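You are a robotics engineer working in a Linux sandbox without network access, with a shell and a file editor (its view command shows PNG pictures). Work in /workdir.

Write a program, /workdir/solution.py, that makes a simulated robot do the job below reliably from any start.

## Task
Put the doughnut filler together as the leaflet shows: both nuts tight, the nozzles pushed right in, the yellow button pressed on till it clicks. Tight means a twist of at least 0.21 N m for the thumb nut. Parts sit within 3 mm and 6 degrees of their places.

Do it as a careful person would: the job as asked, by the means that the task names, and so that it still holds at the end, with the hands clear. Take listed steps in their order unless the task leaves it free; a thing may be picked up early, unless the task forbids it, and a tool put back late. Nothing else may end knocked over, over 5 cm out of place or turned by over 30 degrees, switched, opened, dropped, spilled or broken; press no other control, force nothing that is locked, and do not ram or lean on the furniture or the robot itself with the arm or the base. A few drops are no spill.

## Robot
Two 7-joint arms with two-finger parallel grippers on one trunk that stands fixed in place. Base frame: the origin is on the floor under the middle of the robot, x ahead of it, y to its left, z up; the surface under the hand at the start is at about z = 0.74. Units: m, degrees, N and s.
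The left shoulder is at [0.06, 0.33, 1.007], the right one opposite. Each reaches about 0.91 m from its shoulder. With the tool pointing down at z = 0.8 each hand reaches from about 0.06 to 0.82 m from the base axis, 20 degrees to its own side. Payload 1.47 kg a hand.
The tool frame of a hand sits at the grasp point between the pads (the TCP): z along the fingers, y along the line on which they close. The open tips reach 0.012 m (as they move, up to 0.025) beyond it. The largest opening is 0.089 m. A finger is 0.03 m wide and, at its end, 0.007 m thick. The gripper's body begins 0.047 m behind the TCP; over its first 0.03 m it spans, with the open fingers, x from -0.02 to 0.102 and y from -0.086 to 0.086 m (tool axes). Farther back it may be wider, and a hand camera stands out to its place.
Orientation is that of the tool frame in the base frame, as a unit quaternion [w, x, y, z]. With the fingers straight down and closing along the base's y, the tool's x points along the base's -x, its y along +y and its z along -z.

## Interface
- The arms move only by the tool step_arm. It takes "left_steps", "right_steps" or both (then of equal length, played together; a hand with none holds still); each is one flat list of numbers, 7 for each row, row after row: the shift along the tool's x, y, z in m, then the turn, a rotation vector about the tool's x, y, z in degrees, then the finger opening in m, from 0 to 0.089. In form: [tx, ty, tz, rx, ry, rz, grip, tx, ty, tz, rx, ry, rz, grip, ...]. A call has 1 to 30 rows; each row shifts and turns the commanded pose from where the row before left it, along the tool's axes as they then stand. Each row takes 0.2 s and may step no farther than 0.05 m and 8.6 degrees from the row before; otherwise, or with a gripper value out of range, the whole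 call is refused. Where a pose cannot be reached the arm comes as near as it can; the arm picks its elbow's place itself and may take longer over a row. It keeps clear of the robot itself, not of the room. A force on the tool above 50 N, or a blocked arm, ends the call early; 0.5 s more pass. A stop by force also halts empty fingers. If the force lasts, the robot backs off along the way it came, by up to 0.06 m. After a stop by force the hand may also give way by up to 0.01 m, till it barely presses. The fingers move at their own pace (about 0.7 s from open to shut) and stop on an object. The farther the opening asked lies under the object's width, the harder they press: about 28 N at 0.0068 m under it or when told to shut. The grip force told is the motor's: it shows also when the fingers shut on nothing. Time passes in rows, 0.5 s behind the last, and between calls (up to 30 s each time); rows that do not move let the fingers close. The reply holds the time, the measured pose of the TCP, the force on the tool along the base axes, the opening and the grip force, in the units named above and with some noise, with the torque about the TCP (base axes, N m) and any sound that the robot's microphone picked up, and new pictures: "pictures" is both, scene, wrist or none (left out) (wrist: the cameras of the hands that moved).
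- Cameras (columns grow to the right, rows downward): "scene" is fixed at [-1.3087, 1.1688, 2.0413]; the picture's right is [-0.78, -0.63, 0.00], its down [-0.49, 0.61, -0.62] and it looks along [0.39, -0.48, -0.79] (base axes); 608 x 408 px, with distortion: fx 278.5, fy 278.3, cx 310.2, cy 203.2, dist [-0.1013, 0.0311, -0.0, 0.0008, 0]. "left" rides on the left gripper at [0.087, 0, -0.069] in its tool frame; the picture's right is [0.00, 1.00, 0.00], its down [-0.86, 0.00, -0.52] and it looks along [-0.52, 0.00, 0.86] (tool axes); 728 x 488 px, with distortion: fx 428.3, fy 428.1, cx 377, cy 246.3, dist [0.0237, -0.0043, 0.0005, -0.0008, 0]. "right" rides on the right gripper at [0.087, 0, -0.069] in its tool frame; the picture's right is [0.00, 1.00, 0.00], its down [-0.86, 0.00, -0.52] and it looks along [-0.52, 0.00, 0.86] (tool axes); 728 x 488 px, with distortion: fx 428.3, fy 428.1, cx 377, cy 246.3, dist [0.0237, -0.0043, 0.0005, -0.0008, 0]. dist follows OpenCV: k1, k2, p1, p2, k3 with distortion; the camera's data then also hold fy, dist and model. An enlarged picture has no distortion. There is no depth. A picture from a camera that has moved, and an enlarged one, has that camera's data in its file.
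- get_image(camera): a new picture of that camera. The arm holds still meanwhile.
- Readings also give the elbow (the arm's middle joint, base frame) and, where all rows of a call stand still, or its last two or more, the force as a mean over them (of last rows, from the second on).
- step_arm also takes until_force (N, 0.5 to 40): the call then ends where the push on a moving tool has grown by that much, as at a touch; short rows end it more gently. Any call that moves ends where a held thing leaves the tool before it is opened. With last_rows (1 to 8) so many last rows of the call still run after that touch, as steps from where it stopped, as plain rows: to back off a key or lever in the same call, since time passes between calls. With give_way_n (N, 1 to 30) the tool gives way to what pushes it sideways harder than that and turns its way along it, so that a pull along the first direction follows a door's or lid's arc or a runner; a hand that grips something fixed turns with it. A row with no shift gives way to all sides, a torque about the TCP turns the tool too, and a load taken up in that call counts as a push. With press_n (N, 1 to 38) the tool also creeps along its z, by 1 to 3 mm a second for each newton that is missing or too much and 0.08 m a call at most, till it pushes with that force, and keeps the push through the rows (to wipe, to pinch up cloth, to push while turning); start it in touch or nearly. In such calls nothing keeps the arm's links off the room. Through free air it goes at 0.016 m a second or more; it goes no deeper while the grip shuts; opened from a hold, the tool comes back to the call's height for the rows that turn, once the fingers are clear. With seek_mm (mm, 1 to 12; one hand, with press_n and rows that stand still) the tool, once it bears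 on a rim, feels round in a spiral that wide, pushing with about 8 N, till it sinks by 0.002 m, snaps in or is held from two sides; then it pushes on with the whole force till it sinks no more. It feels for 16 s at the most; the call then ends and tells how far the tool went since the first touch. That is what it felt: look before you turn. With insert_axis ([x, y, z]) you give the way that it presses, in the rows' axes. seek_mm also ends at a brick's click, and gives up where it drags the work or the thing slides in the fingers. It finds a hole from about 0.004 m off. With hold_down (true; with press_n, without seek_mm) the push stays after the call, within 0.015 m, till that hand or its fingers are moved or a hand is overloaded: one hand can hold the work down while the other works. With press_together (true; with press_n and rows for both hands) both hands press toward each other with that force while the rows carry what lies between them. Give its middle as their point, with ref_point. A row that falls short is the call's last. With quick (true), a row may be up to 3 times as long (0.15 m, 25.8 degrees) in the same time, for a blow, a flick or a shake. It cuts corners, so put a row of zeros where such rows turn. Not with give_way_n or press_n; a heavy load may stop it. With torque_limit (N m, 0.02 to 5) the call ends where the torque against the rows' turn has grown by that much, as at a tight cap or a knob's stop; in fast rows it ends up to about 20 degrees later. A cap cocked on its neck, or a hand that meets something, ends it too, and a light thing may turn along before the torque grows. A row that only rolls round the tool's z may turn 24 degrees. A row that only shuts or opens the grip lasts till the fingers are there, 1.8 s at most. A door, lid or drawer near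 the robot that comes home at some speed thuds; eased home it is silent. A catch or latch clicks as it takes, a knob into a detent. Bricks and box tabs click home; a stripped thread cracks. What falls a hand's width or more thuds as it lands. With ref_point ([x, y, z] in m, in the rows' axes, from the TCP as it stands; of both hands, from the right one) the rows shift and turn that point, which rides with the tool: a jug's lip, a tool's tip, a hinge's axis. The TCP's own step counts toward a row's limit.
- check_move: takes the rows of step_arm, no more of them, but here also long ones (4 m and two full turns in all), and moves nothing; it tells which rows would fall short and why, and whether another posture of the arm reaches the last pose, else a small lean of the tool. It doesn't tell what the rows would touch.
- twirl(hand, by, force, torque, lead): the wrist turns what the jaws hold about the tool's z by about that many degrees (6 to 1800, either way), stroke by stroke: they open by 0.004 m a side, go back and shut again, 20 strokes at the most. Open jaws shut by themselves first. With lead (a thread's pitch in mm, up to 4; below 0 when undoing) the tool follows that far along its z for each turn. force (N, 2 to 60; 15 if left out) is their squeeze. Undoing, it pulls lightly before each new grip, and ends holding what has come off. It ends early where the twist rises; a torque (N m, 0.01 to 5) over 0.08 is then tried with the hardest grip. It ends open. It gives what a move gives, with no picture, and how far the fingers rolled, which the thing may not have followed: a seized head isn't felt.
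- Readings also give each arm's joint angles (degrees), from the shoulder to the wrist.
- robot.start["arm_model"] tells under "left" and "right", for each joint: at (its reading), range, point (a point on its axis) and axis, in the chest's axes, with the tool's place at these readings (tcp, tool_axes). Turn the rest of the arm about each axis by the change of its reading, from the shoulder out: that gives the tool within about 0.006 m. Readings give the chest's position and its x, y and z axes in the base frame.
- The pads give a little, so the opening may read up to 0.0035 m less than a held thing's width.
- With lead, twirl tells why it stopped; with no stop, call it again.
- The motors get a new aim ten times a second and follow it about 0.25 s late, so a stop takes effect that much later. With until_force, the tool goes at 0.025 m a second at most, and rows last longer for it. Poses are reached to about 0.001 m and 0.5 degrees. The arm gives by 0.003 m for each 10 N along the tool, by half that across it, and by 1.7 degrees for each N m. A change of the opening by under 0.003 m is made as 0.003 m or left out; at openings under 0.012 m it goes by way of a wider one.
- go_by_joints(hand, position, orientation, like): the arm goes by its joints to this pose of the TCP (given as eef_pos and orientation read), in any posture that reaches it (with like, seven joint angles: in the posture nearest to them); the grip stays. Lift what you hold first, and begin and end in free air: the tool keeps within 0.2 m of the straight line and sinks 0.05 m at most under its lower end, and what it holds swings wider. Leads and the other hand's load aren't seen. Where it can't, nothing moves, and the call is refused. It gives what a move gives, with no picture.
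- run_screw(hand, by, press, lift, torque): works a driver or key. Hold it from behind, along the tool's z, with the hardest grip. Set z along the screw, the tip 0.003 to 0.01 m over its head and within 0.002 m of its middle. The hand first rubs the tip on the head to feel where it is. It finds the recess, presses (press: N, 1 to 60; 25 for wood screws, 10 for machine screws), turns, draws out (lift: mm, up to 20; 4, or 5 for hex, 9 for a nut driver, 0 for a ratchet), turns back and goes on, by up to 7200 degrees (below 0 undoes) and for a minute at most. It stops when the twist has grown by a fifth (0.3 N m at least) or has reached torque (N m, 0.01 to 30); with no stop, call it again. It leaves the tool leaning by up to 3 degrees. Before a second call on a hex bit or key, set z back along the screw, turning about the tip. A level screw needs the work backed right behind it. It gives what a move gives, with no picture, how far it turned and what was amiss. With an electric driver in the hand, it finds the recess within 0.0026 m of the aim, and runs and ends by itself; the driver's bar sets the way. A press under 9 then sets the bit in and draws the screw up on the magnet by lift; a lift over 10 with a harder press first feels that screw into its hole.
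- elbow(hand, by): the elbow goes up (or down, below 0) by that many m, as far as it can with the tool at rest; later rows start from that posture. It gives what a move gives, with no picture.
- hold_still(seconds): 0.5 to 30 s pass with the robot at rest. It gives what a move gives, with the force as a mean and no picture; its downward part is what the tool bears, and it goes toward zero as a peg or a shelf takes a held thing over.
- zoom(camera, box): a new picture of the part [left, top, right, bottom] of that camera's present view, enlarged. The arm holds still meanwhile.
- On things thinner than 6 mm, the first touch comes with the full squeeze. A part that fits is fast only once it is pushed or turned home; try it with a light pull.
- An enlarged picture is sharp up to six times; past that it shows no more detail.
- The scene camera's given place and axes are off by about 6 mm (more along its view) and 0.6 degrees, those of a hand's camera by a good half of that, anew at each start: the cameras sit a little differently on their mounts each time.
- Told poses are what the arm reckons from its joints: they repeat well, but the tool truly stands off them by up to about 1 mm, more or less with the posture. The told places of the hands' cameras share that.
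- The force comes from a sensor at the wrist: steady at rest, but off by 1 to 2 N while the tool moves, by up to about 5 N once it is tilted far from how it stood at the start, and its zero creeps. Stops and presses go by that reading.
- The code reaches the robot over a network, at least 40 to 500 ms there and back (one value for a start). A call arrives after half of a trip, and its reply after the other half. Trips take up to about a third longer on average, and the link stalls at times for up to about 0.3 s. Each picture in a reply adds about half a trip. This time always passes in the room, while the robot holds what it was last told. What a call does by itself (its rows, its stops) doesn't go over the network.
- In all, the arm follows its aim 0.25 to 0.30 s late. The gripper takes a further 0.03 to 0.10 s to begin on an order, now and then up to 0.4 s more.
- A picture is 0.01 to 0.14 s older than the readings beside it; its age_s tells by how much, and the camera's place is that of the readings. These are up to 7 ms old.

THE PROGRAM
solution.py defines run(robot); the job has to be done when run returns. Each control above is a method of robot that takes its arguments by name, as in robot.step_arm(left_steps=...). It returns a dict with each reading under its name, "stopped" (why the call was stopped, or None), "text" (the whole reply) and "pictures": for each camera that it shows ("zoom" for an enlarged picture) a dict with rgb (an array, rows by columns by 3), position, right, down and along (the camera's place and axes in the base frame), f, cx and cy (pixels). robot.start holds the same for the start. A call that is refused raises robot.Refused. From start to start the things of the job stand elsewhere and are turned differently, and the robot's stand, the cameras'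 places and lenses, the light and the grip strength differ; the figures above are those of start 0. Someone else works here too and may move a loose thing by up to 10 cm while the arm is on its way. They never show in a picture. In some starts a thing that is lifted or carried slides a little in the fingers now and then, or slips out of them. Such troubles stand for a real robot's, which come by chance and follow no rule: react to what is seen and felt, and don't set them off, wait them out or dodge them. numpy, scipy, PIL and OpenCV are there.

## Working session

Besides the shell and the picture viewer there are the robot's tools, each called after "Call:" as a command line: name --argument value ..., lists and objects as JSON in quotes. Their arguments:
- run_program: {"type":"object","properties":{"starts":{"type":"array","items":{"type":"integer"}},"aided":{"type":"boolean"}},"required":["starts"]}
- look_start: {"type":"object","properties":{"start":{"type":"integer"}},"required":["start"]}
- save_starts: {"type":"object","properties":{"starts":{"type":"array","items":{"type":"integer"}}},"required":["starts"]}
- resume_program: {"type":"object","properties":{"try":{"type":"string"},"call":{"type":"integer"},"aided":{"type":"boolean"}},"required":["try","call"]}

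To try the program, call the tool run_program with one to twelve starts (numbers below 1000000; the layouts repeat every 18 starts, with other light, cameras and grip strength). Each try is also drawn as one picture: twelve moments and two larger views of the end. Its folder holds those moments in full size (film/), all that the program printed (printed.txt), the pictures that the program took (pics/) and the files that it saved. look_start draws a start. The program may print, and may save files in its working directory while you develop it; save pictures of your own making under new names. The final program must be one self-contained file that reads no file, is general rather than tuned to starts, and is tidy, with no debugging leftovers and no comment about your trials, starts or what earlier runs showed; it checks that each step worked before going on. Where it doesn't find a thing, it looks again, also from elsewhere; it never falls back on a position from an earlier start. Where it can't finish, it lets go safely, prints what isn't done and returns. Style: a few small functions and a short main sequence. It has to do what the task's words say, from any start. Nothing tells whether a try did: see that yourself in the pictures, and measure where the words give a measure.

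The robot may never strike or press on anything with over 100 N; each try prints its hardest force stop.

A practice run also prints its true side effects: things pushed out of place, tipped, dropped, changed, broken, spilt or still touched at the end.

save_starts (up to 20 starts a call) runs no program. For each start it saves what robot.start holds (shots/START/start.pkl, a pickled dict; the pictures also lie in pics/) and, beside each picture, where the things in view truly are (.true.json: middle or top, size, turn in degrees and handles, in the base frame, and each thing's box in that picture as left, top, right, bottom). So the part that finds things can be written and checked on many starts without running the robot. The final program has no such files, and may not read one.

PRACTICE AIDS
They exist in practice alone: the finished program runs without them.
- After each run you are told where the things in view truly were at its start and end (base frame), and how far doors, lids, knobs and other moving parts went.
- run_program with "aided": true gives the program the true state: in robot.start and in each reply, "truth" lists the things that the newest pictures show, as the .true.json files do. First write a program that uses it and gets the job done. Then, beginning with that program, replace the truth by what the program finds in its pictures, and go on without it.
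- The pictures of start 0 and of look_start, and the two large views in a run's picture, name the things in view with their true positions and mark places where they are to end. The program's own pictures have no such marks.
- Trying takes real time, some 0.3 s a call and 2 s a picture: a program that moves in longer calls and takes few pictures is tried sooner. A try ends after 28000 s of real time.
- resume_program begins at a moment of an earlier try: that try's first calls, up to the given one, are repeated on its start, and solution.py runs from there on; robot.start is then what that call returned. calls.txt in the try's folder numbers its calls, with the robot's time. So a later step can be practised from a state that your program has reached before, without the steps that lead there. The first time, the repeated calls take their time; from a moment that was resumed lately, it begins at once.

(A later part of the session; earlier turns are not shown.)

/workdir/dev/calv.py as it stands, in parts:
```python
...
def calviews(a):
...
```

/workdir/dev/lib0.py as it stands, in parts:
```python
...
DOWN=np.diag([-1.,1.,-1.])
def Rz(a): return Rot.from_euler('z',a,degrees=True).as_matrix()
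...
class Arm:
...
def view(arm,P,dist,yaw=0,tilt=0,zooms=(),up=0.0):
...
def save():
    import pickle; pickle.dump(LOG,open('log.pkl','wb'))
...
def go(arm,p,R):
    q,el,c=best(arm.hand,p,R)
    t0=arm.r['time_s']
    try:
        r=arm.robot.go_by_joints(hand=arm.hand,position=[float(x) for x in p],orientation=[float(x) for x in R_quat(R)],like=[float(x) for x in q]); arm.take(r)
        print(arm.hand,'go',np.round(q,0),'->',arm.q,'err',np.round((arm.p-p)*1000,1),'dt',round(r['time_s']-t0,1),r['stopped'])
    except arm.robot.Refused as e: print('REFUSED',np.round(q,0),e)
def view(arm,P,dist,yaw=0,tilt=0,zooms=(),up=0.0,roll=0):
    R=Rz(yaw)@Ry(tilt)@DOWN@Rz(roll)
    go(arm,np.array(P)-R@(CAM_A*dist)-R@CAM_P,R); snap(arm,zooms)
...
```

```bash
cd /workdir; ls; ls dev runs; cat dev/lib0.py; cat dev/calv.py
```

```text
dev
pics
runs
shots
solution.py
start0
dev:
a.png
b.png
ba.py
c.png
calv.py
corr_left.npy
corr_right.npy
f2.py
fitdims.py
geo.py
kin.py
lib0.py
mont.py
ov0.png
ov1.png
ov2.png

runs:
002_start1
003_start2
004_start2
005_start13
006_start13
007_start13
008_start13
import numpy as np, cv2
from scipy.spatial.transform import Rotation as Rot

def quat_R(q): return Rot.from_quat([q[1],q[2],q[3],q[0]]).as_matrix()
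def R_quat(R):
    q=Rot.from_matrix(R).as_quat(); return [q[3],q[0],q[1],q[2]]
DOWN=np.diag([-1.,1.,-1.])
def Rz(a): return Rot.from_euler('z',a,degrees=True).as_matrix()
def Ry(a): return Rot.from_euler('y',a,degrees=True).as_matrix()
def Rx(a): return Rot.from_euler('x',a,degrees=True).as_matrix()
class Arm:
    def __init__(s,robot,hand):
        s.robot,s.hand=robot,hand; s.take(robot.start); s.grip=0.089
    def take(s,r):
        s.r=r; s.p=np.array(r[s.hand+'_eef_pos']); s.R=quat_R(r[s.hand+'_orientation'])
        s.F=np.array(r[s.hand+'_ft_force']); s.M=np.array(r[s.hand+'_moment']); s.w=r[s.hand+'_width']; s.q=r[s.hand+'_joint angles']
    def rows(s,p,R,grip,step=0.045,turn=8.0,p0=None,R0=None):
        p0=s.p if p0 is None else p0; R0=s.R if R0 is None else R0
        rv=Rot.from_matrix(R0.T@R).as_rotvec(degrees=True)
        n=int(max(1,np.ceil(np.linalg.norm(p-p0)/step),np.ceil(np.linalg.norm(rv)/turn)))
        out=[];Rc=R0
        for i in range(n):
            out.append(list(Rc.T@(p-p0)/n)+list(rv/n)+[grip]); Rc=Rc@Rot.from_rotvec(rv/n,degrees=True).as_matrix()
        return out
    def play(s,rows,**kw):
        for i in range(0,len(rows),30):
            r=s.robot.step_arm(**{s.hand+'_steps':[float(x) for row in rows[i:i+30] for x in row]},**kw); s.take(r)
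            if r['stopped']: print('stopped',r['stopped']); break
        return r
    def move(s,p,R=None,grip=None,step=0.045,turn=8.0,**kw):
        p=np.array(p,float); R=s.R if R is None else R
        if grip is not None: s.grip=grip
        r=s.play(s.rows(p,R,s.grip,step,turn),**kw)
        print(s.hand,'err mm',np.round((s.p-p)*1000,1),'deg',np.round(Rot.from_matrix(R.T@s.R).as_rotvec(degrees=True),1),'q',s.q,'F',s.F)
        return r
CAM_P=np.array([0.087,0,-0.069]); CAM_A=np.array([-0.517,0,0.856])
def proj(pic,P):
    d=np.array(P)-pic['position']; z=d@pic['along']
    return np.array([pic['cx']+pic['f']*(d@pic['right'])/z, pic['cy']+pic['f']*(d@pic['down'])/z])
LOG=[]
def view(arm,P,dist,yaw=0,tilt=0,zooms=(),up=0.0):
    R=Rz(yaw)@Ry(tilt)@DOWN
    ax=Ry(-up)@CAM_A if up else CAM_A
    p=np.array(P)-R@(ax*dist)-R@CAM_P
    arm.move(p,R)
    arm.take(arm.robot.hold_still(seconds=0.5))
    r=arm.robot.get_image(camera=arm.hand); pic=r['pictures'][arm.hand]
    LOG.append(dict(hand=arm.hand,pic=pic,p=arm.p,R=arm.R,zoom=False,truth=r.get('truth')))
    for Q,half in zooms:
        u,v=proj(pic,Q); h=half*pic['f']/((np.array(Q)-pic['position'])@pic['along'])
        box=[int(max(0,u-1.49*h)),int(max(0,v-h)),int(min(727,u+1.49*h)),int(min(487,v+h))]
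        try:
            r=arm.robot.zoom(camera=arm.hand,box=box)
            LOG.append(dict(hand=arm.hand,pic=r['pictures']['zoom'],p=arm.p,R=arm.R,zoom=True))
        except Exception as e: print('zoom',e)
def save():
    import pickle; pickle.dump(LOG,open('log.pkl','wb'))
def rot(axis,a):
    return Rot.from_rotvec(np.multiply.outer(a,np.eye(3)[axis])).as_matrix()
LIM=np.array([[-175,175],[-116,118],[-175,175],[-3,181],[-175,175],[-95,178],[-175,175.]])
def postures(hand,p,R):
    sg=1 if hand=='right' else -1; S=np.array([0.06,-0.33*sg,1.007])
    q7=np.radians(np.tile(np.arange(-174,175,1.0),2)); br=np.repeat([1,-1],len(q7)//2)
    R6=R@np.diag([-1,-1,1])@rot(2,-q7)
    d6=np.einsum('nji,j->ni',R6,p-S)-[-0.076,0,0.247]
    u,f=np.array([0.0525,0,0.293]),np.array([-0.0775,0,0.3425])
    with np.errstate(invalid='ignore'):
        q4=np.arccos(((d6**2).sum(1)-u@u-f@f)/2/np.sqrt((u@u)*(f@f)))+np.arctan2(u[0],u[2])-np.arctan2(f[0],f[2])
        q4=np.nan_to_num(q4,nan=9); d4=rot(1,-q4)@u+f
        q6=np.arctan2(-d6[:,0],d6[:,2])+br*np.arccos(d4[:,2]/np.hypot(d6[:,0],d6[:,2]))
    ok=(q4<9)&np.isfinite(q6); q4,q6,q7,d4,d6,R6=[a[ok] for a in (q4,q6,q7,d4,d6,R6)]
    if not len(q4): return np.zeros((0,7)),np.zeros((0,3)),np.zeros(0)
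    d5=np.einsum('nij,nj->ni',rot(1,q6),d6); q5=np.arctan2(-d5[:,1]*d4[:,0],d5[:,0]*d4[:,0])
    R3=R6@rot(1,-q6)@rot(2,-q5)@rot(1,-q4); e=Rot.from_matrix(R3).as_euler('ZYZ')
    q=np.c_[e,q4,q5,q6,q7]; q2=q.copy(); q2[:,[0,2]]+=np.pi; q2[:,1]*=-1
    q=np.degrees(np.vstack([q,q2]))*[sg,1,sg,1,sg,1,sg]; mid=LIM.mean(1); q=(q-mid+180)%360-180+mid
    el=np.tile(S+R3@u,(2,1)); ok=((q>LIM[:,0])&(q<LIM[:,1])).all(1)
    q,el=q[ok],el[ok]
    cost=(q[:,2]/60)**2+(q[:,4]/60)**2+(np.maximum(0,15-np.minimum(q-LIM[:,0],LIM[:,1]-q))**2).sum(1)/100
    return q,el,cost
def best(hand,p,R):
    q,el,c=postures(hand,np.array(p,float),R)
    return (q[c.argmin()],el[c.argmin()],c.min()) if len(c) else (None,None,np.inf)
def go(arm,p,R):
    q,el,c=best(arm.hand,p,R)
    t0=arm.r['time_s']
    try:
        r=arm.robot.go_by_joints(hand=arm.hand,position=[float(x) for x in p],orientation=[float(x) for x in R_quat(R)],like=[float(x) for x in q]); arm.take(r)
        print(arm.hand,'go',np.round(q,0),'->',arm.q,'err',np.round((arm.p-p)*1000,1),'dt',round(r['time_s']-t0,1),r['stopped'])
    except arm.robot.Refused as e: print('REFUSED',np.round(q,0),e)
def view(arm,P,dist,yaw=0,tilt=0,zooms=(),up=0.0,roll=0):
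    R=Rz(yaw)@Ry(tilt)@DOWN@Rz(roll)
    go(arm,np.array(P)-R@(CAM_A*dist)-R@CAM_P,R); snap(arm,zooms)
def snap(arm,zooms=(),other=None):
    r=arm.robot.hold_still(seconds=0.5); arm.take(r)
    r2=arm.robot.get_image(camera=arm.hand); pic=r2['pictures'][arm.hand]
    LOG.append(dict(hand=arm.hand,pic=pic,p=arm.p,R=arm.R,zoom=False,truth=r2.get('truth'),read={k:v for k,v in r.items() if k!='pictures'}))
    for Q,half in zooms:
        u,v=proj(pic,Q); h=half*pic['f']/((np.array(Q)-pic['position'])@pic['along'])
        box=[int(max(0,u-1.49*h)),int(max(0,v-h)),int(min(727,u+1.49*h)),int(min(487,v+h))]
        try:
            r2=arm.robot.zoom(camera=arm.hand,box=box)
            LOG.append(dict(hand=arm.hand,pic=r2['pictures']['zoom'],p=arm.p,R=arm.R,zoom=True))
        except Exception as e: print('zoom',e)
VIEWS=[(0.52,0.36,-55,12),(0.55,0.10,-75,22),(0.58,0.30,-160,28),(0.55,0.33,110,25),(0.58,0.55,65,15),(0.60,0.30,30,0)]
def calviews(a):
    s=1 if a.hand=='left' else -1
    for x,y,yaw,tilt in VIEWS:
        R=Rz(yaw*s)@Ry(tilt)@DOWN; ax=R@CAM_A
        p=np.array([x,y*s,0.74])-ax*(0.41/-ax[2])-R@CAM_P
        if not np.isfinite(best(a.hand,p,R)[2]): print('unreach',x,y,yaw,p); continue
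        go(a,p,R); snap(a)
    go(a,[0.25,0.6*s,1.1],Rz(90*s)@DOWN)
```

```bash
cd /workdir; cat dev/ba.py; cat dev/geo.py; cat dev/mont.py; cat dev/fitdims.py
```

```text
import numpy as np,cv2,pickle,sys
from scipy.spatial.transform import Rotation as Rot
from scipy.optimize import least_squares
class Cam:
    def __init__(s,pic,corr=np.zeros(6)):
        s.rgb=pic['rgb']; R=np.stack([pic['right'],pic['down'],pic['along']],1); R=Rot.from_matrix(R).as_matrix()
        s.p=pic['position']+R@corr[:3]; s.R=R@Rot.from_rotvec(corr[3:]).as_matrix()
        s.K=np.array([[pic['f'],0,pic['cx']],[0,pic.get('fy',pic['f']),pic['cy']],[0,0,1]]); s.d=np.array(pic.get('dist',np.zeros(5)),float)
    def proj(s,P):
        Q=(P-s.p)@s.R; x=Q[...,0]/Q[...,2]; y=Q[...,1]/Q[...,2]; r=x*x+y*y; k1,k2,p1,p2,k3=s.d
        g=1+k1*r+k2*r*r+k3*r**3
        return np.stack([s.K[0,0]*(x*g+2*p1*x*y+p2*(r+2*x*x))+s.K[0,2],s.K[1,1]*(y*g+p1*(r+2*y*y)+2*p2*x*y)+s.K[1,2]],-1)
    def norm(s,uv):
        n=cv2.undistortPoints(np.array(uv,float).reshape(-1,1,2),s.K,s.d).reshape(-1,2); return np.c_[n,np.ones(len(n))]
    def hit(s,uv,z):
        d=s.norm(uv)@s.R.T; return s.p+d*((z-s.p[2])/d[:,2])[:,None]
    def ortho(s,c,half,z,res):
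        g=np.arange(-half,half,res); X,Y=np.meshgrid(c[0]-g,c[1]-g,indexing='ij')
        P=np.stack([X,Y,np.full_like(X,z)],-1); uv=s.proj(P).astype(np.float32)
        Q=(P-s.p)@s.R; uv[(Q[...,2]<0.02)|(np.hypot(Q[...,0],Q[...,1])>1.3*Q[...,2])]=-9
        return cv2.remap(s.rgb,uv[...,0],uv[...,1],cv2.INTER_LINEAR),P
def feats(cam,z=0.74):
    c=cam.hit([[364,244]],z)[0]; im,P=cam.ortho(c,0.3,z,0.0008)
    g=cv2.cvtColor(im,cv2.COLOR_RGB2GRAY).astype(np.float32)+5
    g=np.log(g); g=cv2.GaussianBlur(g,(0,0),1.0)-cv2.GaussianBlur(g,(0,0),12); g=np.clip(128+g*400,0,255).astype(np.uint8)
    m=cv2.erode((im.sum(2)>0).astype(np.uint8),np.ones((15,15)))
    k,d=cv2.SIFT_create(1500).detectAndCompute(g,m)
    pt=np.array([a.pt for a in k]); W=np.c_[c[0]+0.3-pt[:,1]*0.0008,c[1]+0.3-pt[:,0]*0.0008,np.full(len(pt),z)]
    return W,cam.proj(W),d
if __name__=='__main__':
  LOG=pickle.load(open(sys.argv[1],'rb'))
  for hand in ['left','right']:
    E=[e for e in LOG if e['hand']==hand and not e['zoom']]
    for e in E[:2]:
        c=Cam(e['pic']); print('told mount',e['R'].T@(c.p-e['p']),Rot.from_matrix(e['R'].T@c.R).as_rotvec(degrees=True))
    cams=[Cam(e['pic']) for e in E]; F=[feats(c) for c in cams]; M=[]
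    for i in range(len(E)):
        for j in range(i):
            m=cv2.BFMatcher().knnMatch(F[i][2],F[j][2],k=2)
            m=[(a.queryIdx,a.trainIdx) for a,b in m if a.distance<0.75*b.distance and np.linalg.norm(F[i][0][a.queryIdx]-F[j][0][a.trainIdx])<0.012]
            if len(m)>10:
                m=np.array(m); M.append((i,j,cams[i].norm(F[i][1][m[:,0]]),cams[j].norm(F[j][1][m[:,1]])))
    print(hand,len(M),sum(len(m[2]) for m in M))
    def res(x,free):
        C=[Cam(e['pic'],x[:6]) for e in E]; out=[]
        if free:
            for k,c in enumerate(C): c.p=c.p+x[7+3*k:10+3*k]
            out.append(x[7:]/0.0004*0.0003*3)
        for i,j,a,b in M:
            da=a@C[i].R.T; db=b@C[j].R.T
            A=C[i].p+da*((x[6]-C[i].p[2])/da[:,2])[:,None]; B=C[j].p+db*((x[6]-C[j].p[2])/db[:,2])[:,None]
            out.append((A-B)[:,:2].ravel())
        return np.concatenate(out)
    for free in (0,1):
        x0=np.r_[np.zeros(6),0.74,np.zeros(3*len(E)*free)]
        r=least_squares(res,x0,loss='cauchy',f_scale=0.0005,args=(free,),x_scale=1e-3)
        print(np.round(r.x[:3]*1000,2),np.round(np.degrees(r.x[3:6]),3),r.x[6],'med',np.median(np.abs(r.fun))*1000, np.round(r.x[7:]*1000,1))
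    np.save(f'dev/corr_{hand}.npy',r.x[:6])
import sys; sys.path.insert(0,'dev')
from ba import *
LOG=pickle.load(open('runs/006_start13/log.pkl','rb'))
CORR={'left':np.r_[np.array([-5,1,-8.8])/1000,np.radians([0.058,-0.021,0.26])],'right':np.zeros(6)}
def Rz(a): return Rot.from_euler('z',a,degrees=True).as_matrix()
def plane(cam,o,ex,ey,W,H,res=0.0003,grid=0.01):
    X,Y=np.meshgrid(np.arange(-W,W,res),np.arange(H,-H,-res))
    P=np.array(o)+X[...,None]*ex+Y[...,None]*ey; uv=cam.proj(P).astype(np.float32)
    im=cv2.remap(cam.rgb,uv[...,0],uv[...,1],cv2.INTER_CUBIC)[:,:,::-1].copy()
    for gx in np.arange(-np.floor(W/grid),np.floor(W/grid)+1):
        for gy in np.arange(-np.floor(H/grid),np.floor(H/grid)+1):
            cv2.circle(im,(int((gx*grid+W)/res),int((H-gy*grid)/res)),1 if gx*gy else 2,(0,0,255),-1)
    return im
if __name__=='__main__':
    for i,e in enumerate(LOG): print(i,e['hand'],e['zoom'],end='; ')
    R=Rz(-89); ims=[]
    for k in (1,4):
        cam=Cam(LOG[k]['pic'],CORR['left'])
        ims.append(np.hstack([plane(cam,[0.451,-0.006,z],R[:,0],R[:,1],0.12,0.09) for z in (0.76,0.79)]))
    cv2.imwrite('dev/a.png',np.vstack(ims))
def load(f):
    import json
    d=json.load(open(f[:-4]+'.json')); d={k:(np.array(v) if isinstance(v,list) else v) for k,v in d.items()}; d['rgb']=cv2.imread(f)[:,:,::-1].copy(); return d
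import cv2,numpy as np,sys,glob
# usage: mont.py out cols scale flip files...
out,cols,sc,flip=sys.argv[1],int(sys.argv[2]),float(sys.argv[3]),int(sys.argv[4])
ims=[]
for f in sys.argv[5:]:
    i=cv2.imread(f)
    if flip: i=i[::-1,::-1]
    W,H=int(728*sc),int(488*sc)
    k=min(W/i.shape[1],H/i.shape[0]); i=cv2.resize(i,(int(i.shape[1]*k),int(i.shape[0]*k)),interpolation=cv2.INTER_AREA)
    c=np.zeros((H,W,3),np.uint8); c[:i.shape[0],:i.shape[1]]=i
    cv2.putText(c,f.split('/')[-1][:-4],(5,16),0,0.5,(0,255,255),1); ims.append(c)
while len(ims)%cols: ims.append(np.zeros_like(ims[0]))
cv2.imwrite(out,np.vstack([np.hstack(ims[i:i+cols]) for i in range(0,len(ims),cols)]))
import sys; sys.path.insert(0,'dev')
from geo import *
from scipy.ndimage import map_coordinates
def seg(a,b,n=14):
    a,b=np.array(a,float),np.array(b,float); t=np.linspace(0.08,0.92,n)[:,None]
    return np.c_[a+(b-a)*t,np.tile((b-a)/np.linalg.norm(b-a),(n,1))]
def rect(cx,cy,l,w,z,n=14):
    c=[(cx-l/2,cy-w/2,z),(cx+l/2,cy-w/2,z),(cx+l/2,cy+w/2,z),(cx-l/2,cy+w/2,z)]
    return np.vstack([seg(c[i],c[(i+1)%4],n) for i in range(4)])
def circ(cx,cy,d,z,n=20):
    a=np.arange(n)*2*np.pi/n; return np.c_[cx+d/2*np.cos(a),cy+d/2*np.sin(a),0*a+z,-np.sin(a),np.cos(a),0*a]
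def circy(cx,y,cz,d,n=20):
    a=np.arange(n)*2*np.pi/n; return np.c_[cx+d/2*np.cos(a),0*a+y,cz+d/2*np.sin(a),-np.sin(a),0*a,np.cos(a)]
def world(m,x,y,yaw):
    R=Rz(yaw); return (m[:,:3]@R.T+[x,y,0])/1000,m[:,3:]@R.T
def edges(cam,P,T,reach):
    uv=cam.proj(P); t=cam.proj(P+T*1e-4)-uv; t/=np.linalg.norm(t,axis=1)[:,None]; n=np.c_[-t[:,1],t[:,0]]
    s=np.arange(-reach,reach+.01,0.25); img=cv2.GaussianBlur(cam.rgb.astype(np.float32),(0,0),0.7)
    g=0
    for o in (-1,0,1):
        Q=uv[:,None]+n[:,None]*s[None,:,None]+t[:,None]*o
        g=g+np.stack([map_coordinates(img[...,c],[Q[...,1],Q[...,0]],order=3,mode='nearest',prefilter=False) for c in range(3)],-1)/3
    d=np.linalg.norm(np.gradient(g,axis=1),axis=2)*4
    k=d.argmax(1); ok=(k>0)&(k<len(s)-1)&(d.max(1)>6)&(uv[:,0]>3)&(uv[:,0]<724)&(uv[:,1]>3)&(uv[:,1]<480)
    return uv+n*s[k][:,None],n,ok
def solve(model,D,views,hand,freecam=False,fixed=(),reaches=(6,4,3,2,2),shift=True):
    names=[k for k in D if k not in fixed]; x=np.r_[[D[k] for k in names],CORR[hand][:3]*1000,np.degrees(CORR[hand][3:]),np.zeros(3*len(views))]; n=len(names); xc=x[n:n+6].copy()
    def unpack(x):
        d=dict(D); d.update(zip(names,x)); cs=[]
        for i,k in enumerate(views):
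            c=Cam(LOG[k]['pic'],np.r_[x[n:n+3]/1000,np.radians(x[n+3:n+6])]); c.p=c.p+x[n+6+3*i:n+9+3*i]/1000; cs.append(c)
        return d,cs
    for reach in reaches:
        d,cs=unpack(x); P,T=model(d); E=[edges(c,P,T,reach*c.K[0,0]**.5/20) for c in cs]
        def res(x):
            d,cs=unpack(x); P,T=model(d)
            return np.concatenate([((c.proj(P)-q)*nn).sum(1)[ok]*20/c.K[0,0]**.5 for c,(q,nn,ok) in zip(cs,E)]+[(x[n:n+6]-xc)*(0.01 if freecam else 100),x[n+6:]*(0.5 if shift else 100),(x[:n]-[D[k] for k in names])*0.02])
        r=least_squares(res,x,loss='soft_l1',f_scale=0.3); x=r.x
    d,cs=unpack(x); print({k:round(float(v),2) for k,v in d.items()},'cam',np.round(x[n:n+6],2),'med',np.round(np.median(abs(r.fun)),2)); print('  shifts',np.round(x[n+6:],1))
    P,T=model(d); ims=[]
    for c in cs:
        im=cv2.resize(c.rgb[:,:,::-1],None,fx=3,fy=3,interpolation=cv2.INTER_CUBIC); uv=c.proj(P)*3+1
        for u in uv: cv2.circle(im,tuple(int(a) for a in np.round(u)),1,(0,0,255),-1)
        a=np.maximum(uv.min(0)-30,0).astype(int); b=(uv.max(0)+30).astype(int); im=im[a[1]:b[1],a[0]:b[0]]
        k=min(900/im.shape[1],600/im.shape[0]); im=cv2.resize(im,None,fx=k,fy=k,interpolation=cv2.INTER_AREA); cv=np.zeros((601,901,3),np.uint8); cv[:im.shape[0],:im.shape[1]]=im; ims.append(cv)
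    if len(ims)%2: ims.append(ims[0]*0)
    cv2.imwrite('dev/a.png',np.vstack([np.hstack(ims[i:i+2]) for i in range(0,min(len(ims),6),2)]))
    return d,x[n:n+6]
if __name__=='__main__':
    def base(d):
        m=[rect(0,0,d['L'],d['W'],d['h1']),rect(0,d['yc'],d['l'],d['w'],d['h2']),circ(d['sx'],d['yc'],d['sd'],d['h3']),circ(-d['sx'],d['yc'],d['sd'],d['h3'])]
        return world(np.vstack(m),d['x'],d['y'],d['yaw'])
    d,c=solve(base,dict(x=451,y=-6,yaw=-89,L=220,W=160,h1=759,yc=40,l=187,w=56,h2=787,sx=78,sd=6.5,h3=867),[0,1,2,3,4,5,6,7,8],'left',True)
    CORR['left']=np.r_[c[:3]/1000,np.radians(c[3:])]
    def blk(d):
        z=d['z']; m=[rect(0,0,d['L'],d['W'],z),circ(d['s1'],0,d['d1'],z),circ(d['s2'],0,d['d2'],z),circ(d['s3'],0,d['d3'],z),circ(d['s4'],0,d['d4'],z)]
        if 'pz' in d: m+=[circy(d['p1'],-d['W']/2,d['pz'],d['pd']),circy(d['p2'],-d['W']/2,d['pz'],d['pd'])]
        if 'cz' in d: m[2]=circ(d['s2'],0,d['d2'],d['cz']); m.append(circ(d['s2'],0,d['cd'],d['cz']))
        return world(np.vstack(m),d['x'],d['y'],d['yaw'])
    solve(blk,dict(x=560,y=329,yaw=-91,L=184,W=56,z=804,s1=-78,d1=10,s2=-34,d2=21,s3=40,d3=27,s4=78,d4=10),[9,10,17,19],'left')
    solve(blk,dict(x=560,y=329,yaw=-91,L=184,W=56,z=804,s1=-78,d1=10,s2=-34,d2=21,s3=40,d3=27,s4=78,d4=10,p1=-32,p2=32,pz=776,pd=10),[10,12,14],'left')
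    solve(blk,dict(x=372,y=332,yaw=-91,L=184,W=52,z=773,s1=-78,d1=10,s2=-34,d2=21,s3=40,d3=27,s4=78,d4=10),[11,13,14],'left')
    solve(blk,dict(x=464,y=331,yaw=-91,L=184,W=56,z=778,s1=-78,d1=10,s2=-34,d2=27,s3=40,d3=27,s4=78,d4=10,cz=794,cd=36),[9,11,12,14],'left')
```

```bash
cd /workdir; ls shots/13 shots/13/pics; cat shots/13/pics/*scene*.true.json | head -c 5000; ls runs/006_start13/pics | head -80
```

```text
shots/13:
pics
start.pkl

shots/13/pics:
000_left.json
000_left.png
000_left.true.json
000_right.json
000_right.png
000_right.true.json
000_scene.json
000_scene.png
000_scene.true.json
{"time_s": 0.0, "things": [{"name": "doughnut filler base", "centre": [0.451, -0.006, 0.804], "size": [0.22, 0.16, 0.127], "yaw": -89.0, "tilt": 0, "foot_top_z": [0.74, 0.867], "box": [162, 176, 192, 211]}, {"name": "drip pan", "centre": [0.289, -0.245, 0.772], "size": [0.12, 0.056, 0.02], "yaw": -91.0, "tilt": 0, "foot_top_z": [0.762, 0.782], "box": [201, 166, 211, 178]}, {"name": "pump block", "centre": [0.56, 0.329, 0.783], "size": [0.184, 0.056, 0.042], "yaw": -91.0, "tilt": 0, "foot_top_z": [0.762, 0.804], "box": [136, 217, 157, 248]}, {"name": "green sleeve", "centre": [0.364, -0.376, 0.778], "size": [0.025, 0.025, 0.032], "yaw": -91.0, "tilt": 0, "foot_top_z": [0.762, 0.794]}, {"name": "gasket", "centre": [0.372, 0.332, 0.771], "size": [0.184, 0.052, 0.003], "yaw": -91.0, "tilt": 0, "foot_top_z": [0.77, 0.773], "box": [176, 217, 191, 242]}, {"name": "head plate", "centre": [0.464, 0.331, 0.782], "size": [0.184, 0.056, 0.024], "yaw": -91.0, "tilt": 0, "foot_top_z": [0.77, 0.794], "box": [157, 219, 175, 244]}, {"name": "custard hopper", "centre": [0.519, -0.37, 0.817], "size": [0.096, 0.094, 0.146], "yaw": -91.0, "tilt": 0, "foot_top_z": [0.744, 0.89], "box": [163, 149, 180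, 169]}, {"name": "hopper lid", "centre": [0.522, -0.23, 0.78], "size": [0.098, 0.098, 0.037], "yaw": -91.0, "tilt": 0, "foot_top_z": [0.762, 0.799], "box": [164, 173, 179, 181]}, {"name": "plunger", "centre": [0.425, -0.328, 0.792], "size": [0.015, 0.015, 0.097], "yaw": -91.0, "tilt": 0, "foot_top_z": [0.744, 0.841], "box": [184, 159, 189, 170]}, {"name": "filling nozzle", "centre": [0.641, 0.398, 0.779], "size": [0.017, 0.091, 0.017], "yaw": -1.0, "tilt": 0, "foot_top_z": [0.77, 0.787], "box": [125, 237, 132, 251]}, {"name": "filling nozzle", "centre": [0.639, 0.27, 0.779], "size": [0.017, 0.091, 0.017], "yaw": -1.0, "tilt": 0, "foot_top_z": [0.77, 0.787], "box": [132, 221, 138, 233]}, {"name": "thumb nut", "centre": [0.367, -0.206, 0.77], "size": [0.029, 0.029, 0.03], "yaw": -91.0, "tilt": 0, "foot_top_z": [0.755, 0.785]}, {"name": "thumb nut", "centre": [0.366, -0.281, 0.77], "size": [0.029, 0.029, 0.03], "yaw": -91.0, "tilt": 0, "foot_top_z": [0.755, 0.785]}, {"name": "plunger button", "centre": [0.425, -0.248, 0.776], "size": [0.038, 0.038, 0.028], "yaw": -91.0, "tilt": 0, "foot_top_z": [0.762, 0.79], "box": [183, 171, 189, 176]}, {"name": "drying board", "centre": [0.415, -0.298, 0.751], "size": [0.25, 0.33, 0.022], "yaw": -91.0, "tilt": 0, "foot_top_z": [0.74, 0.762], "box": [161, 161, 214, 187]}, {"name": "drying board", "centre": [0.5, 0.33, 0.761], "size": [0.25, 0.33, 0.042], "yaw": -91.0, "tilt": 0, "foot_top_z": [0.74, 0.782], "box": [122, 215, 194, 258]}]}000_left.json
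000_left.png
000_right.json
000_right.png
000_scene.json
000_scene.png
004_left.json
004_left.png
008_left.json
008_left.png
009_zoom.json
009_zoom.png
010_zoom.json
010_zoom.png
014_left.json
014_left.png
017_left.json
017_left.png
021_left.json
021_left.png
024_left.json
024_left.png
025_zoom.json
025_zoom.png
030_left.json
030_left.png
034_left.json
034_left.png
037_left.json
037_left.png
041_left.json
041_left.png
044_left.json
044_left.png
048_left.json
048_left.png
051_left.json
051_left.png
052_zoom.json
052_zoom.png
056_left.json
056_left.png
057_zoom.json
057_zoom.png
060_left.json
060_left.png
065_right.json
065_right.png
066_zoom.json
066_zoom.png
067_zoom.json
067_zoom.png
068_zoom.json
068_zoom.png
069_zoom.json
069_zoom.png
073_right.json
073_right.png
074_zoom.json
074_zoom.png
075_zoom.json
075_zoom.png
076_zoom.json
076_zoom.png
077_zoom.json
077_zoom.png
081_right.json
081_right.png
084_right.json
084_right.png
085_zoom.json
085_zoom.png
086_zoom.json
086_zoom.png
087_zoom.json
087_zoom.png
088_zoom.json
088_zoom.png
089_zoom.json
089_zoom.png
```

View /workdir/start0/pics/000_scene.png

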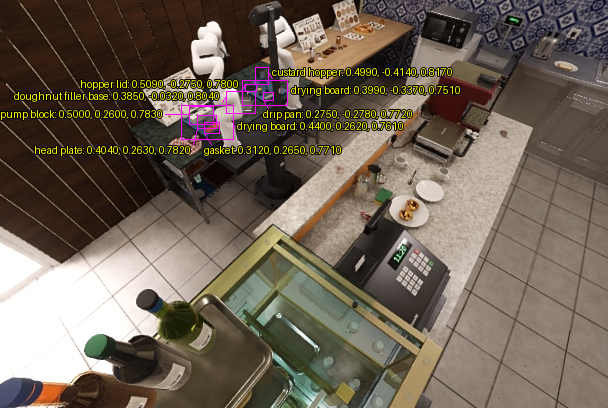

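```bash
cd /workdir; cat dev/lib0.py dev/calv.py > solution.py; cat >> solution.py <<'EOF'

def run(robot):
    L,Rr=Arm(robot,'left'),Arm(robot,'right')
    calviews(L); calviews(Rr)
    pan=[0.289,-0.245,0.772]; slv=[0.364,-0.376,0.778]; val=[0.289,-0.375,0.775]; hop=[0.519,-0.37,0.817]; lid=[0.522,-0.23,0.78]
    plu=[0.425,-0.328,0.80]; n1=[0.367,-0.206,0.775]; n2=[0.366,-0.281,0.775]; but=[0.425,-0.248,0.776]
    view(Rr,[0.33,-0.33,0.78],0.25,100,-42,zooms=[(val,0.025),(slv,0.025),(n2,0.025),(pan,0.06)])
    view(Rr,[0.47,-0.30,0.81],0.30,70,-45,zooms=[(hop,0.09),(plu,0.055),(but,0.03),(lid,0.045)])
    view(Rr,[0.40,-0.27,0.78],0.25,-100,-40,zooms=[(n1,0.025),(but,0.03),(lid,0.045),(pan,0.06)])
    view(Rr,[0.45,0,0.79],0.25,60,-30,zooms=[([0.41,0.0,0.766],0.05),([0.49,-0.083,0.85],0.03)])
    view(Rr,[0.519,-0.37,0.85],0.25,60,30,zooms=[(hop,0.06)])
    view(Rr,[0.36,-0.33,0.78],0.20,100,30,zooms=[(slv,0.025),(n2,0.025),(val,0.025)])
    go(Rr,[0.25,-0.6,1.1],Rz(-90)@DOWN)
    view(L,[0.70,0.25,0.85],0.40,-60,-35,zooms=[([0.639,0.27,0.779],0.04)])
    view(L,[0.55,0.33,0.78],0.3,-100,-35,zooms=[([0.56,0.329,0.783],0.06),([0.464,0.331,0.782],0.06)])
    view(L,[0.58,0.33,0.79],0.22,90,10,zooms=[([0.56,0.363,0.80],0.025),([0.56,0.289,0.80],0.025),([0.641,0.398,0.779],0.04)])
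    save()
EOF
```

```text
(no output)
```

Call:
run_program --starts '[13]'

```text
start 13: the program ran to its end; ended at 104 s after 90 calls; force stops 0; side effects: none; picture: runs/009_start13/film.png
truly, at the start (base frame, m): doughnut filler base middle [0.451, -0.006, 0.804], turned -89.0 degrees; drip pan middle [0.289, -0.245, 0.772], turned -91.0 degrees; pump block middle [0.56, 0.329, 0.783], turned -91.0 degrees; green sleeve middle [0.364, -0.376, 0.778], turned -91.0 degrees; gasket middle [0.372, 0.332, 0.771], turned -91.0 degrees; head plate middle [0.464, 0.331, 0.782], turned -91.0 degrees; custard hopper middle [0.519, -0.37, 0.817], turned -91.0 degrees; hopper lid middle [0.522, -0.23, 0.78], turned -91.0 degrees; plunger middle [0.425, -0.328, 0.792], turned -91.0 degrees; filling nozzle middle [0.641, 0.398, 0.779], turned -1.0 degrees; filling nozzle middle [0.639, 0.27, 0.779], turned -1.0 degrees; thumb nut middle [0.367, -0.206, 0.77], turned -91.0 degrees; thumb nut middle [0.366, -0.281, 0.77], turned -91.0 degrees; plunger button middle [0.425, -0.248, 0.776], turned -91.0 degrees; drying board middle [0.415, -0.298, 0.751], turned -91.0 degrees; drying board middle [0.5, 0.33, 0.761], turned -91.0 degrees
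truly, at the end (base frame, m): doughnut filler base middle [0.453, 0.002, 0.804], turned -87.0 degrees; drip pan middle [0.301, -0.234, 0.772], turned -90.0 degrees; pump block middle [0.56, 0.329, 0.783], turned -91.0 degrees; gasket middle [0.372, 0.332, 0.771], turned -91.0 degrees; head plate middle [0.464, 0.331, 0.782], turned -91.0 degrees; custard hopper middle [0.544, -0.268, 0.803], turned -97.0 degrees; hopper lid middle [0.513, -0.158, 0.78], turned -65.0 degrees; plunger middle [0.445, -0.318, 0.793], turned -101.0 degrees; filling nozzle middle [0.641, 0.398, 0.779], turned -1.0 degrees; filling nozzle middle [0.639, 0.27, 0.779], turned -1.0 degrees; plunger button middle [0.437, -0.234, 0.776], turned -90.0 degrees; drying board middle [0.5, 0.33, 0.761], turned -91.0 degrees; leaflet middle [0.795, 0.349, 0.873], turned -90.0 degrees; checked napkin middle [0.392, 0.583, 0.758], its own corners [[0.468, 0.646, 0.741], [0.397, 0.59, 0.741], [0.441, 0.477, 0.741], [0.281, 0.631, 0.741]], 29% lying open
, 96.7, -138.0] err [ 0.1  0.3 -0.7] dt 2.1 None
left go [  13.  -12.    2.  111.    0.   81. -135.] -> [13.8, -12.4, 1.4, 111.4, 0.3, 80.9, -134.7] err [-0.3  0.   0. ] dt 2.0 None
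left go [ -55.  -28.    0.  122.    0.   87. -145.] -> [-51.4, -28.2, -2.6, 121.6, -1.2, 86.8, -143.8] err [-0.4 -0.2  0. ] dt 2.4 None
right go [-12.  -6.   5. 107. -10.  85. 120.] -> [-3.2, -5.3, -2.7, 106.4, -10.7, 85.0, 120.4] err [0.5 0.  0.1] dt 35.1 None
right go [ 35.  26.  -6.  67. -13. 102. 134.] -> [35.3, 26.6, -5.3, 67.0, -13.4, 102.1, 134.2] err [0.1 1.6 0.6] dt 1.7 None
right go [  1. -13.   7. 127. -17.  43.  38.] -> [0.8, -13.3, 7.1, 126.7, -16.4, 42.8, 37.7] err [-0.  -0.2 -0.2] dt 2.9 None
right go [-16.  -3.   4. 110.  26.  71. -90.] -> [-4.6, -2.6, -6.7, 109.8, 25.7, 70.8, -89.4] err [ 0.5 -0.3  0.1] dt 3.5 None
right go [ -26.   20.    3.   74.    9.   97. -138.] -> [-26.6, 20.5, 3.5, 74.0, 9.0, 96.9, -138.0] err [-0.1 -0.8  0.2] dt 2.1 None
right go [  13.  -12.    2.  111.    0.   81. -135.] -> [13.6, -12.3, 1.7, 111.3, 0.3, 81.0, -134.7] err [-0.6  0.2  0.1] dt 1.8 None
right go [ -55.  -28.    0.  122.    0.   87. -145.] -> [-51.6, -28.5, -2.5, 121.9, -1.2, 86.4, -143.9] err [-1.  -0.2  0. ] dt 2.3 None
right go [-49.   7.   8. 132.  25.  78.  26.] -> [-49.4, 6.8, 8.4, 131.5, 24.7, 77.9, 25.9] err [ 0.1 -0.  -0.1] dt 4.1 None
right go [-41.   2.  -4. 134.  42.  73.  42.] -> [-50.5, 1.6, 5.9, 133.9, 42.5, 72.7, 41.9] err [-0.6  0.   0.1] dt 2.1 None
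right go [ 47.  20.  -7. 112. -23.  81. -30.] -> [45.3, 19.6, -5.1, 112.3, -23.0, 81.4, -29.8] err [ 0.5  0.3 -0. ] dt 3.7 None
right go [ 58. -20. -26. 159.  24.  13. 130.] -> [59.3, -20.1, -27.3, 159.1, 22.2, 13.2, 131.1] err [-0.5 -0.1 -0.4] dt 4.8 None
right go [ 15.  15.  -6.  94. -21.  91. 133.] -> [16.1, 15.3, -6.5, 94.0, -21.2, 90.9, 132.9] err [-0.1  0.3  0.6] dt 2.8 None
right go [ 14. -21.  12. 156. -30.  57. 124.] -> [12.9, -21.1, 13.3, 155.7, -29.6, 56.9, 123.9] err [-0.3 -0.1 -0. ] dt 2.4 None
right go [ -55.  -28.    0.  122.    0.   87. -145.] -> [-51.3, -28.2, -2.7, 121.6, -1.1, 86.6, -143.5] err [ 0.  -0.1  0. ] dt 6.7 None
left go [-37.   9.   9. 106.  36.  69.  77.] -> [-37.9, 8.9, 9.7, 105.6, 36.0, 68.9, 77.3] err [ 0.2 -0.3 -0.3] dt 65.4 None
left go [-36.  35.  10.  83.  22.  85.  47.] -> [-35.5, 35.4, 9.3, 82.4, 22.0, 85.3, 46.8] err [ 0.2 -0.6  0.2] dt 1.7 None
left go [ -6.  13.   3. 110.  11.  58. -99.] -> [-8.1, 13.0, 5.3, 110.4, 10.5, 57.6, -98.7] err [-0.1 -0.3  0. ] dt 4.2 None
```

```bash
cd /workdir; cat runs/009_start13/calls.txt | cut -c1-200 | tail -60; ls runs/009_start13/pics | grep png | tr '\n' ' '
```

```text
31 47.8 s get_image
32 49.8 s go_by_joints
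33 50.9 s hold_still
34 51.0 s get_image
35 52.7 s go_by_joints
36 53.8 s hold_still
37 53.9 s get_image
38 56.1 s go_by_joints
39 60.2 s go_by_joints
40 61.3 s hold_still
41 61.4 s get_image
42 61.6 s zoom
43 61.8 s zoom
44 62.0 s zoom
45 62.1 s zoom
46 63.4 s go_by_joints
47 64.5 s hold_still
48 64.6 s get_image
49 64.7 s zoom
50 64.9 s zoom
51 65.1 s zoom
52 65.2 s zoom
53 68.2 s go_by_joints
54 69.3 s hold_still
55 69.4 s get_image
56 69.5 s zoom
57 69.7 s zoom
58 69.9 s zoom
59 70.0 s zoom
60 74.1 s go_by_joints
61 75.2 s hold_still
62 75.3 s get_image
63 75.4 s zoom
64 75.6 s zoom
65 78.0 s go_by_joints
66 79.1 s hold_still
67 79.2 s get_image
68 79.4 s zoom
69 81.5 s go_by_joints
70 82.6 s hold_still
71 82.7 s get_image
72 82.9 s zoom
73 83.0 s zoom
74 83.2 s zoom
75 89.3 s go_by_joints
76 94.5 s go_by_joints
77 95.6 s hold_still
78 95.7 s get_image
79 95.8 s zoom
80 97.3 s go_by_joints
81 98.4 s hold_still
82 98.5 s get_image
83 98.7 s zoom
84 98.9 s zoom
85 102.6 s go_by_joints
86 103.7 s hold_still
87 103.8 s get_image
88 104.0 s zoom
89 104.2 s zoom
90 104.3 s zoom
000_left.png 000_right.png 000_scene.png 004_left.png 007_left.png 011_left.png 015_left.png 018_left.png 022_left.png 027_right.png 030_right.png 034_right.png 038_right.png 041_right.png 045_right.png 050_right.png 051_zoom.png 052_zoom.png 053_zoom.png 054_zoom.png 057_right.png 058_zoom.png 059_zoom.png 060_zoom.png 061_zoom.png 065_right.png 066_zoom.png 067_zoom.png 068_zoom.png 069_zoom.png 073_right.png 074_zoom.png 075_zoom.png 079_right.png 080_zoom.png 083_right.png 084_zoom.png 085_zoom.png 086_zoom.png 092_left.png 093_zoom.png 096_left.png 097_zoom.png 098_zoom.png 102_left.png 103_zoom.png 104_zoom.png 105_zoom.png 
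```

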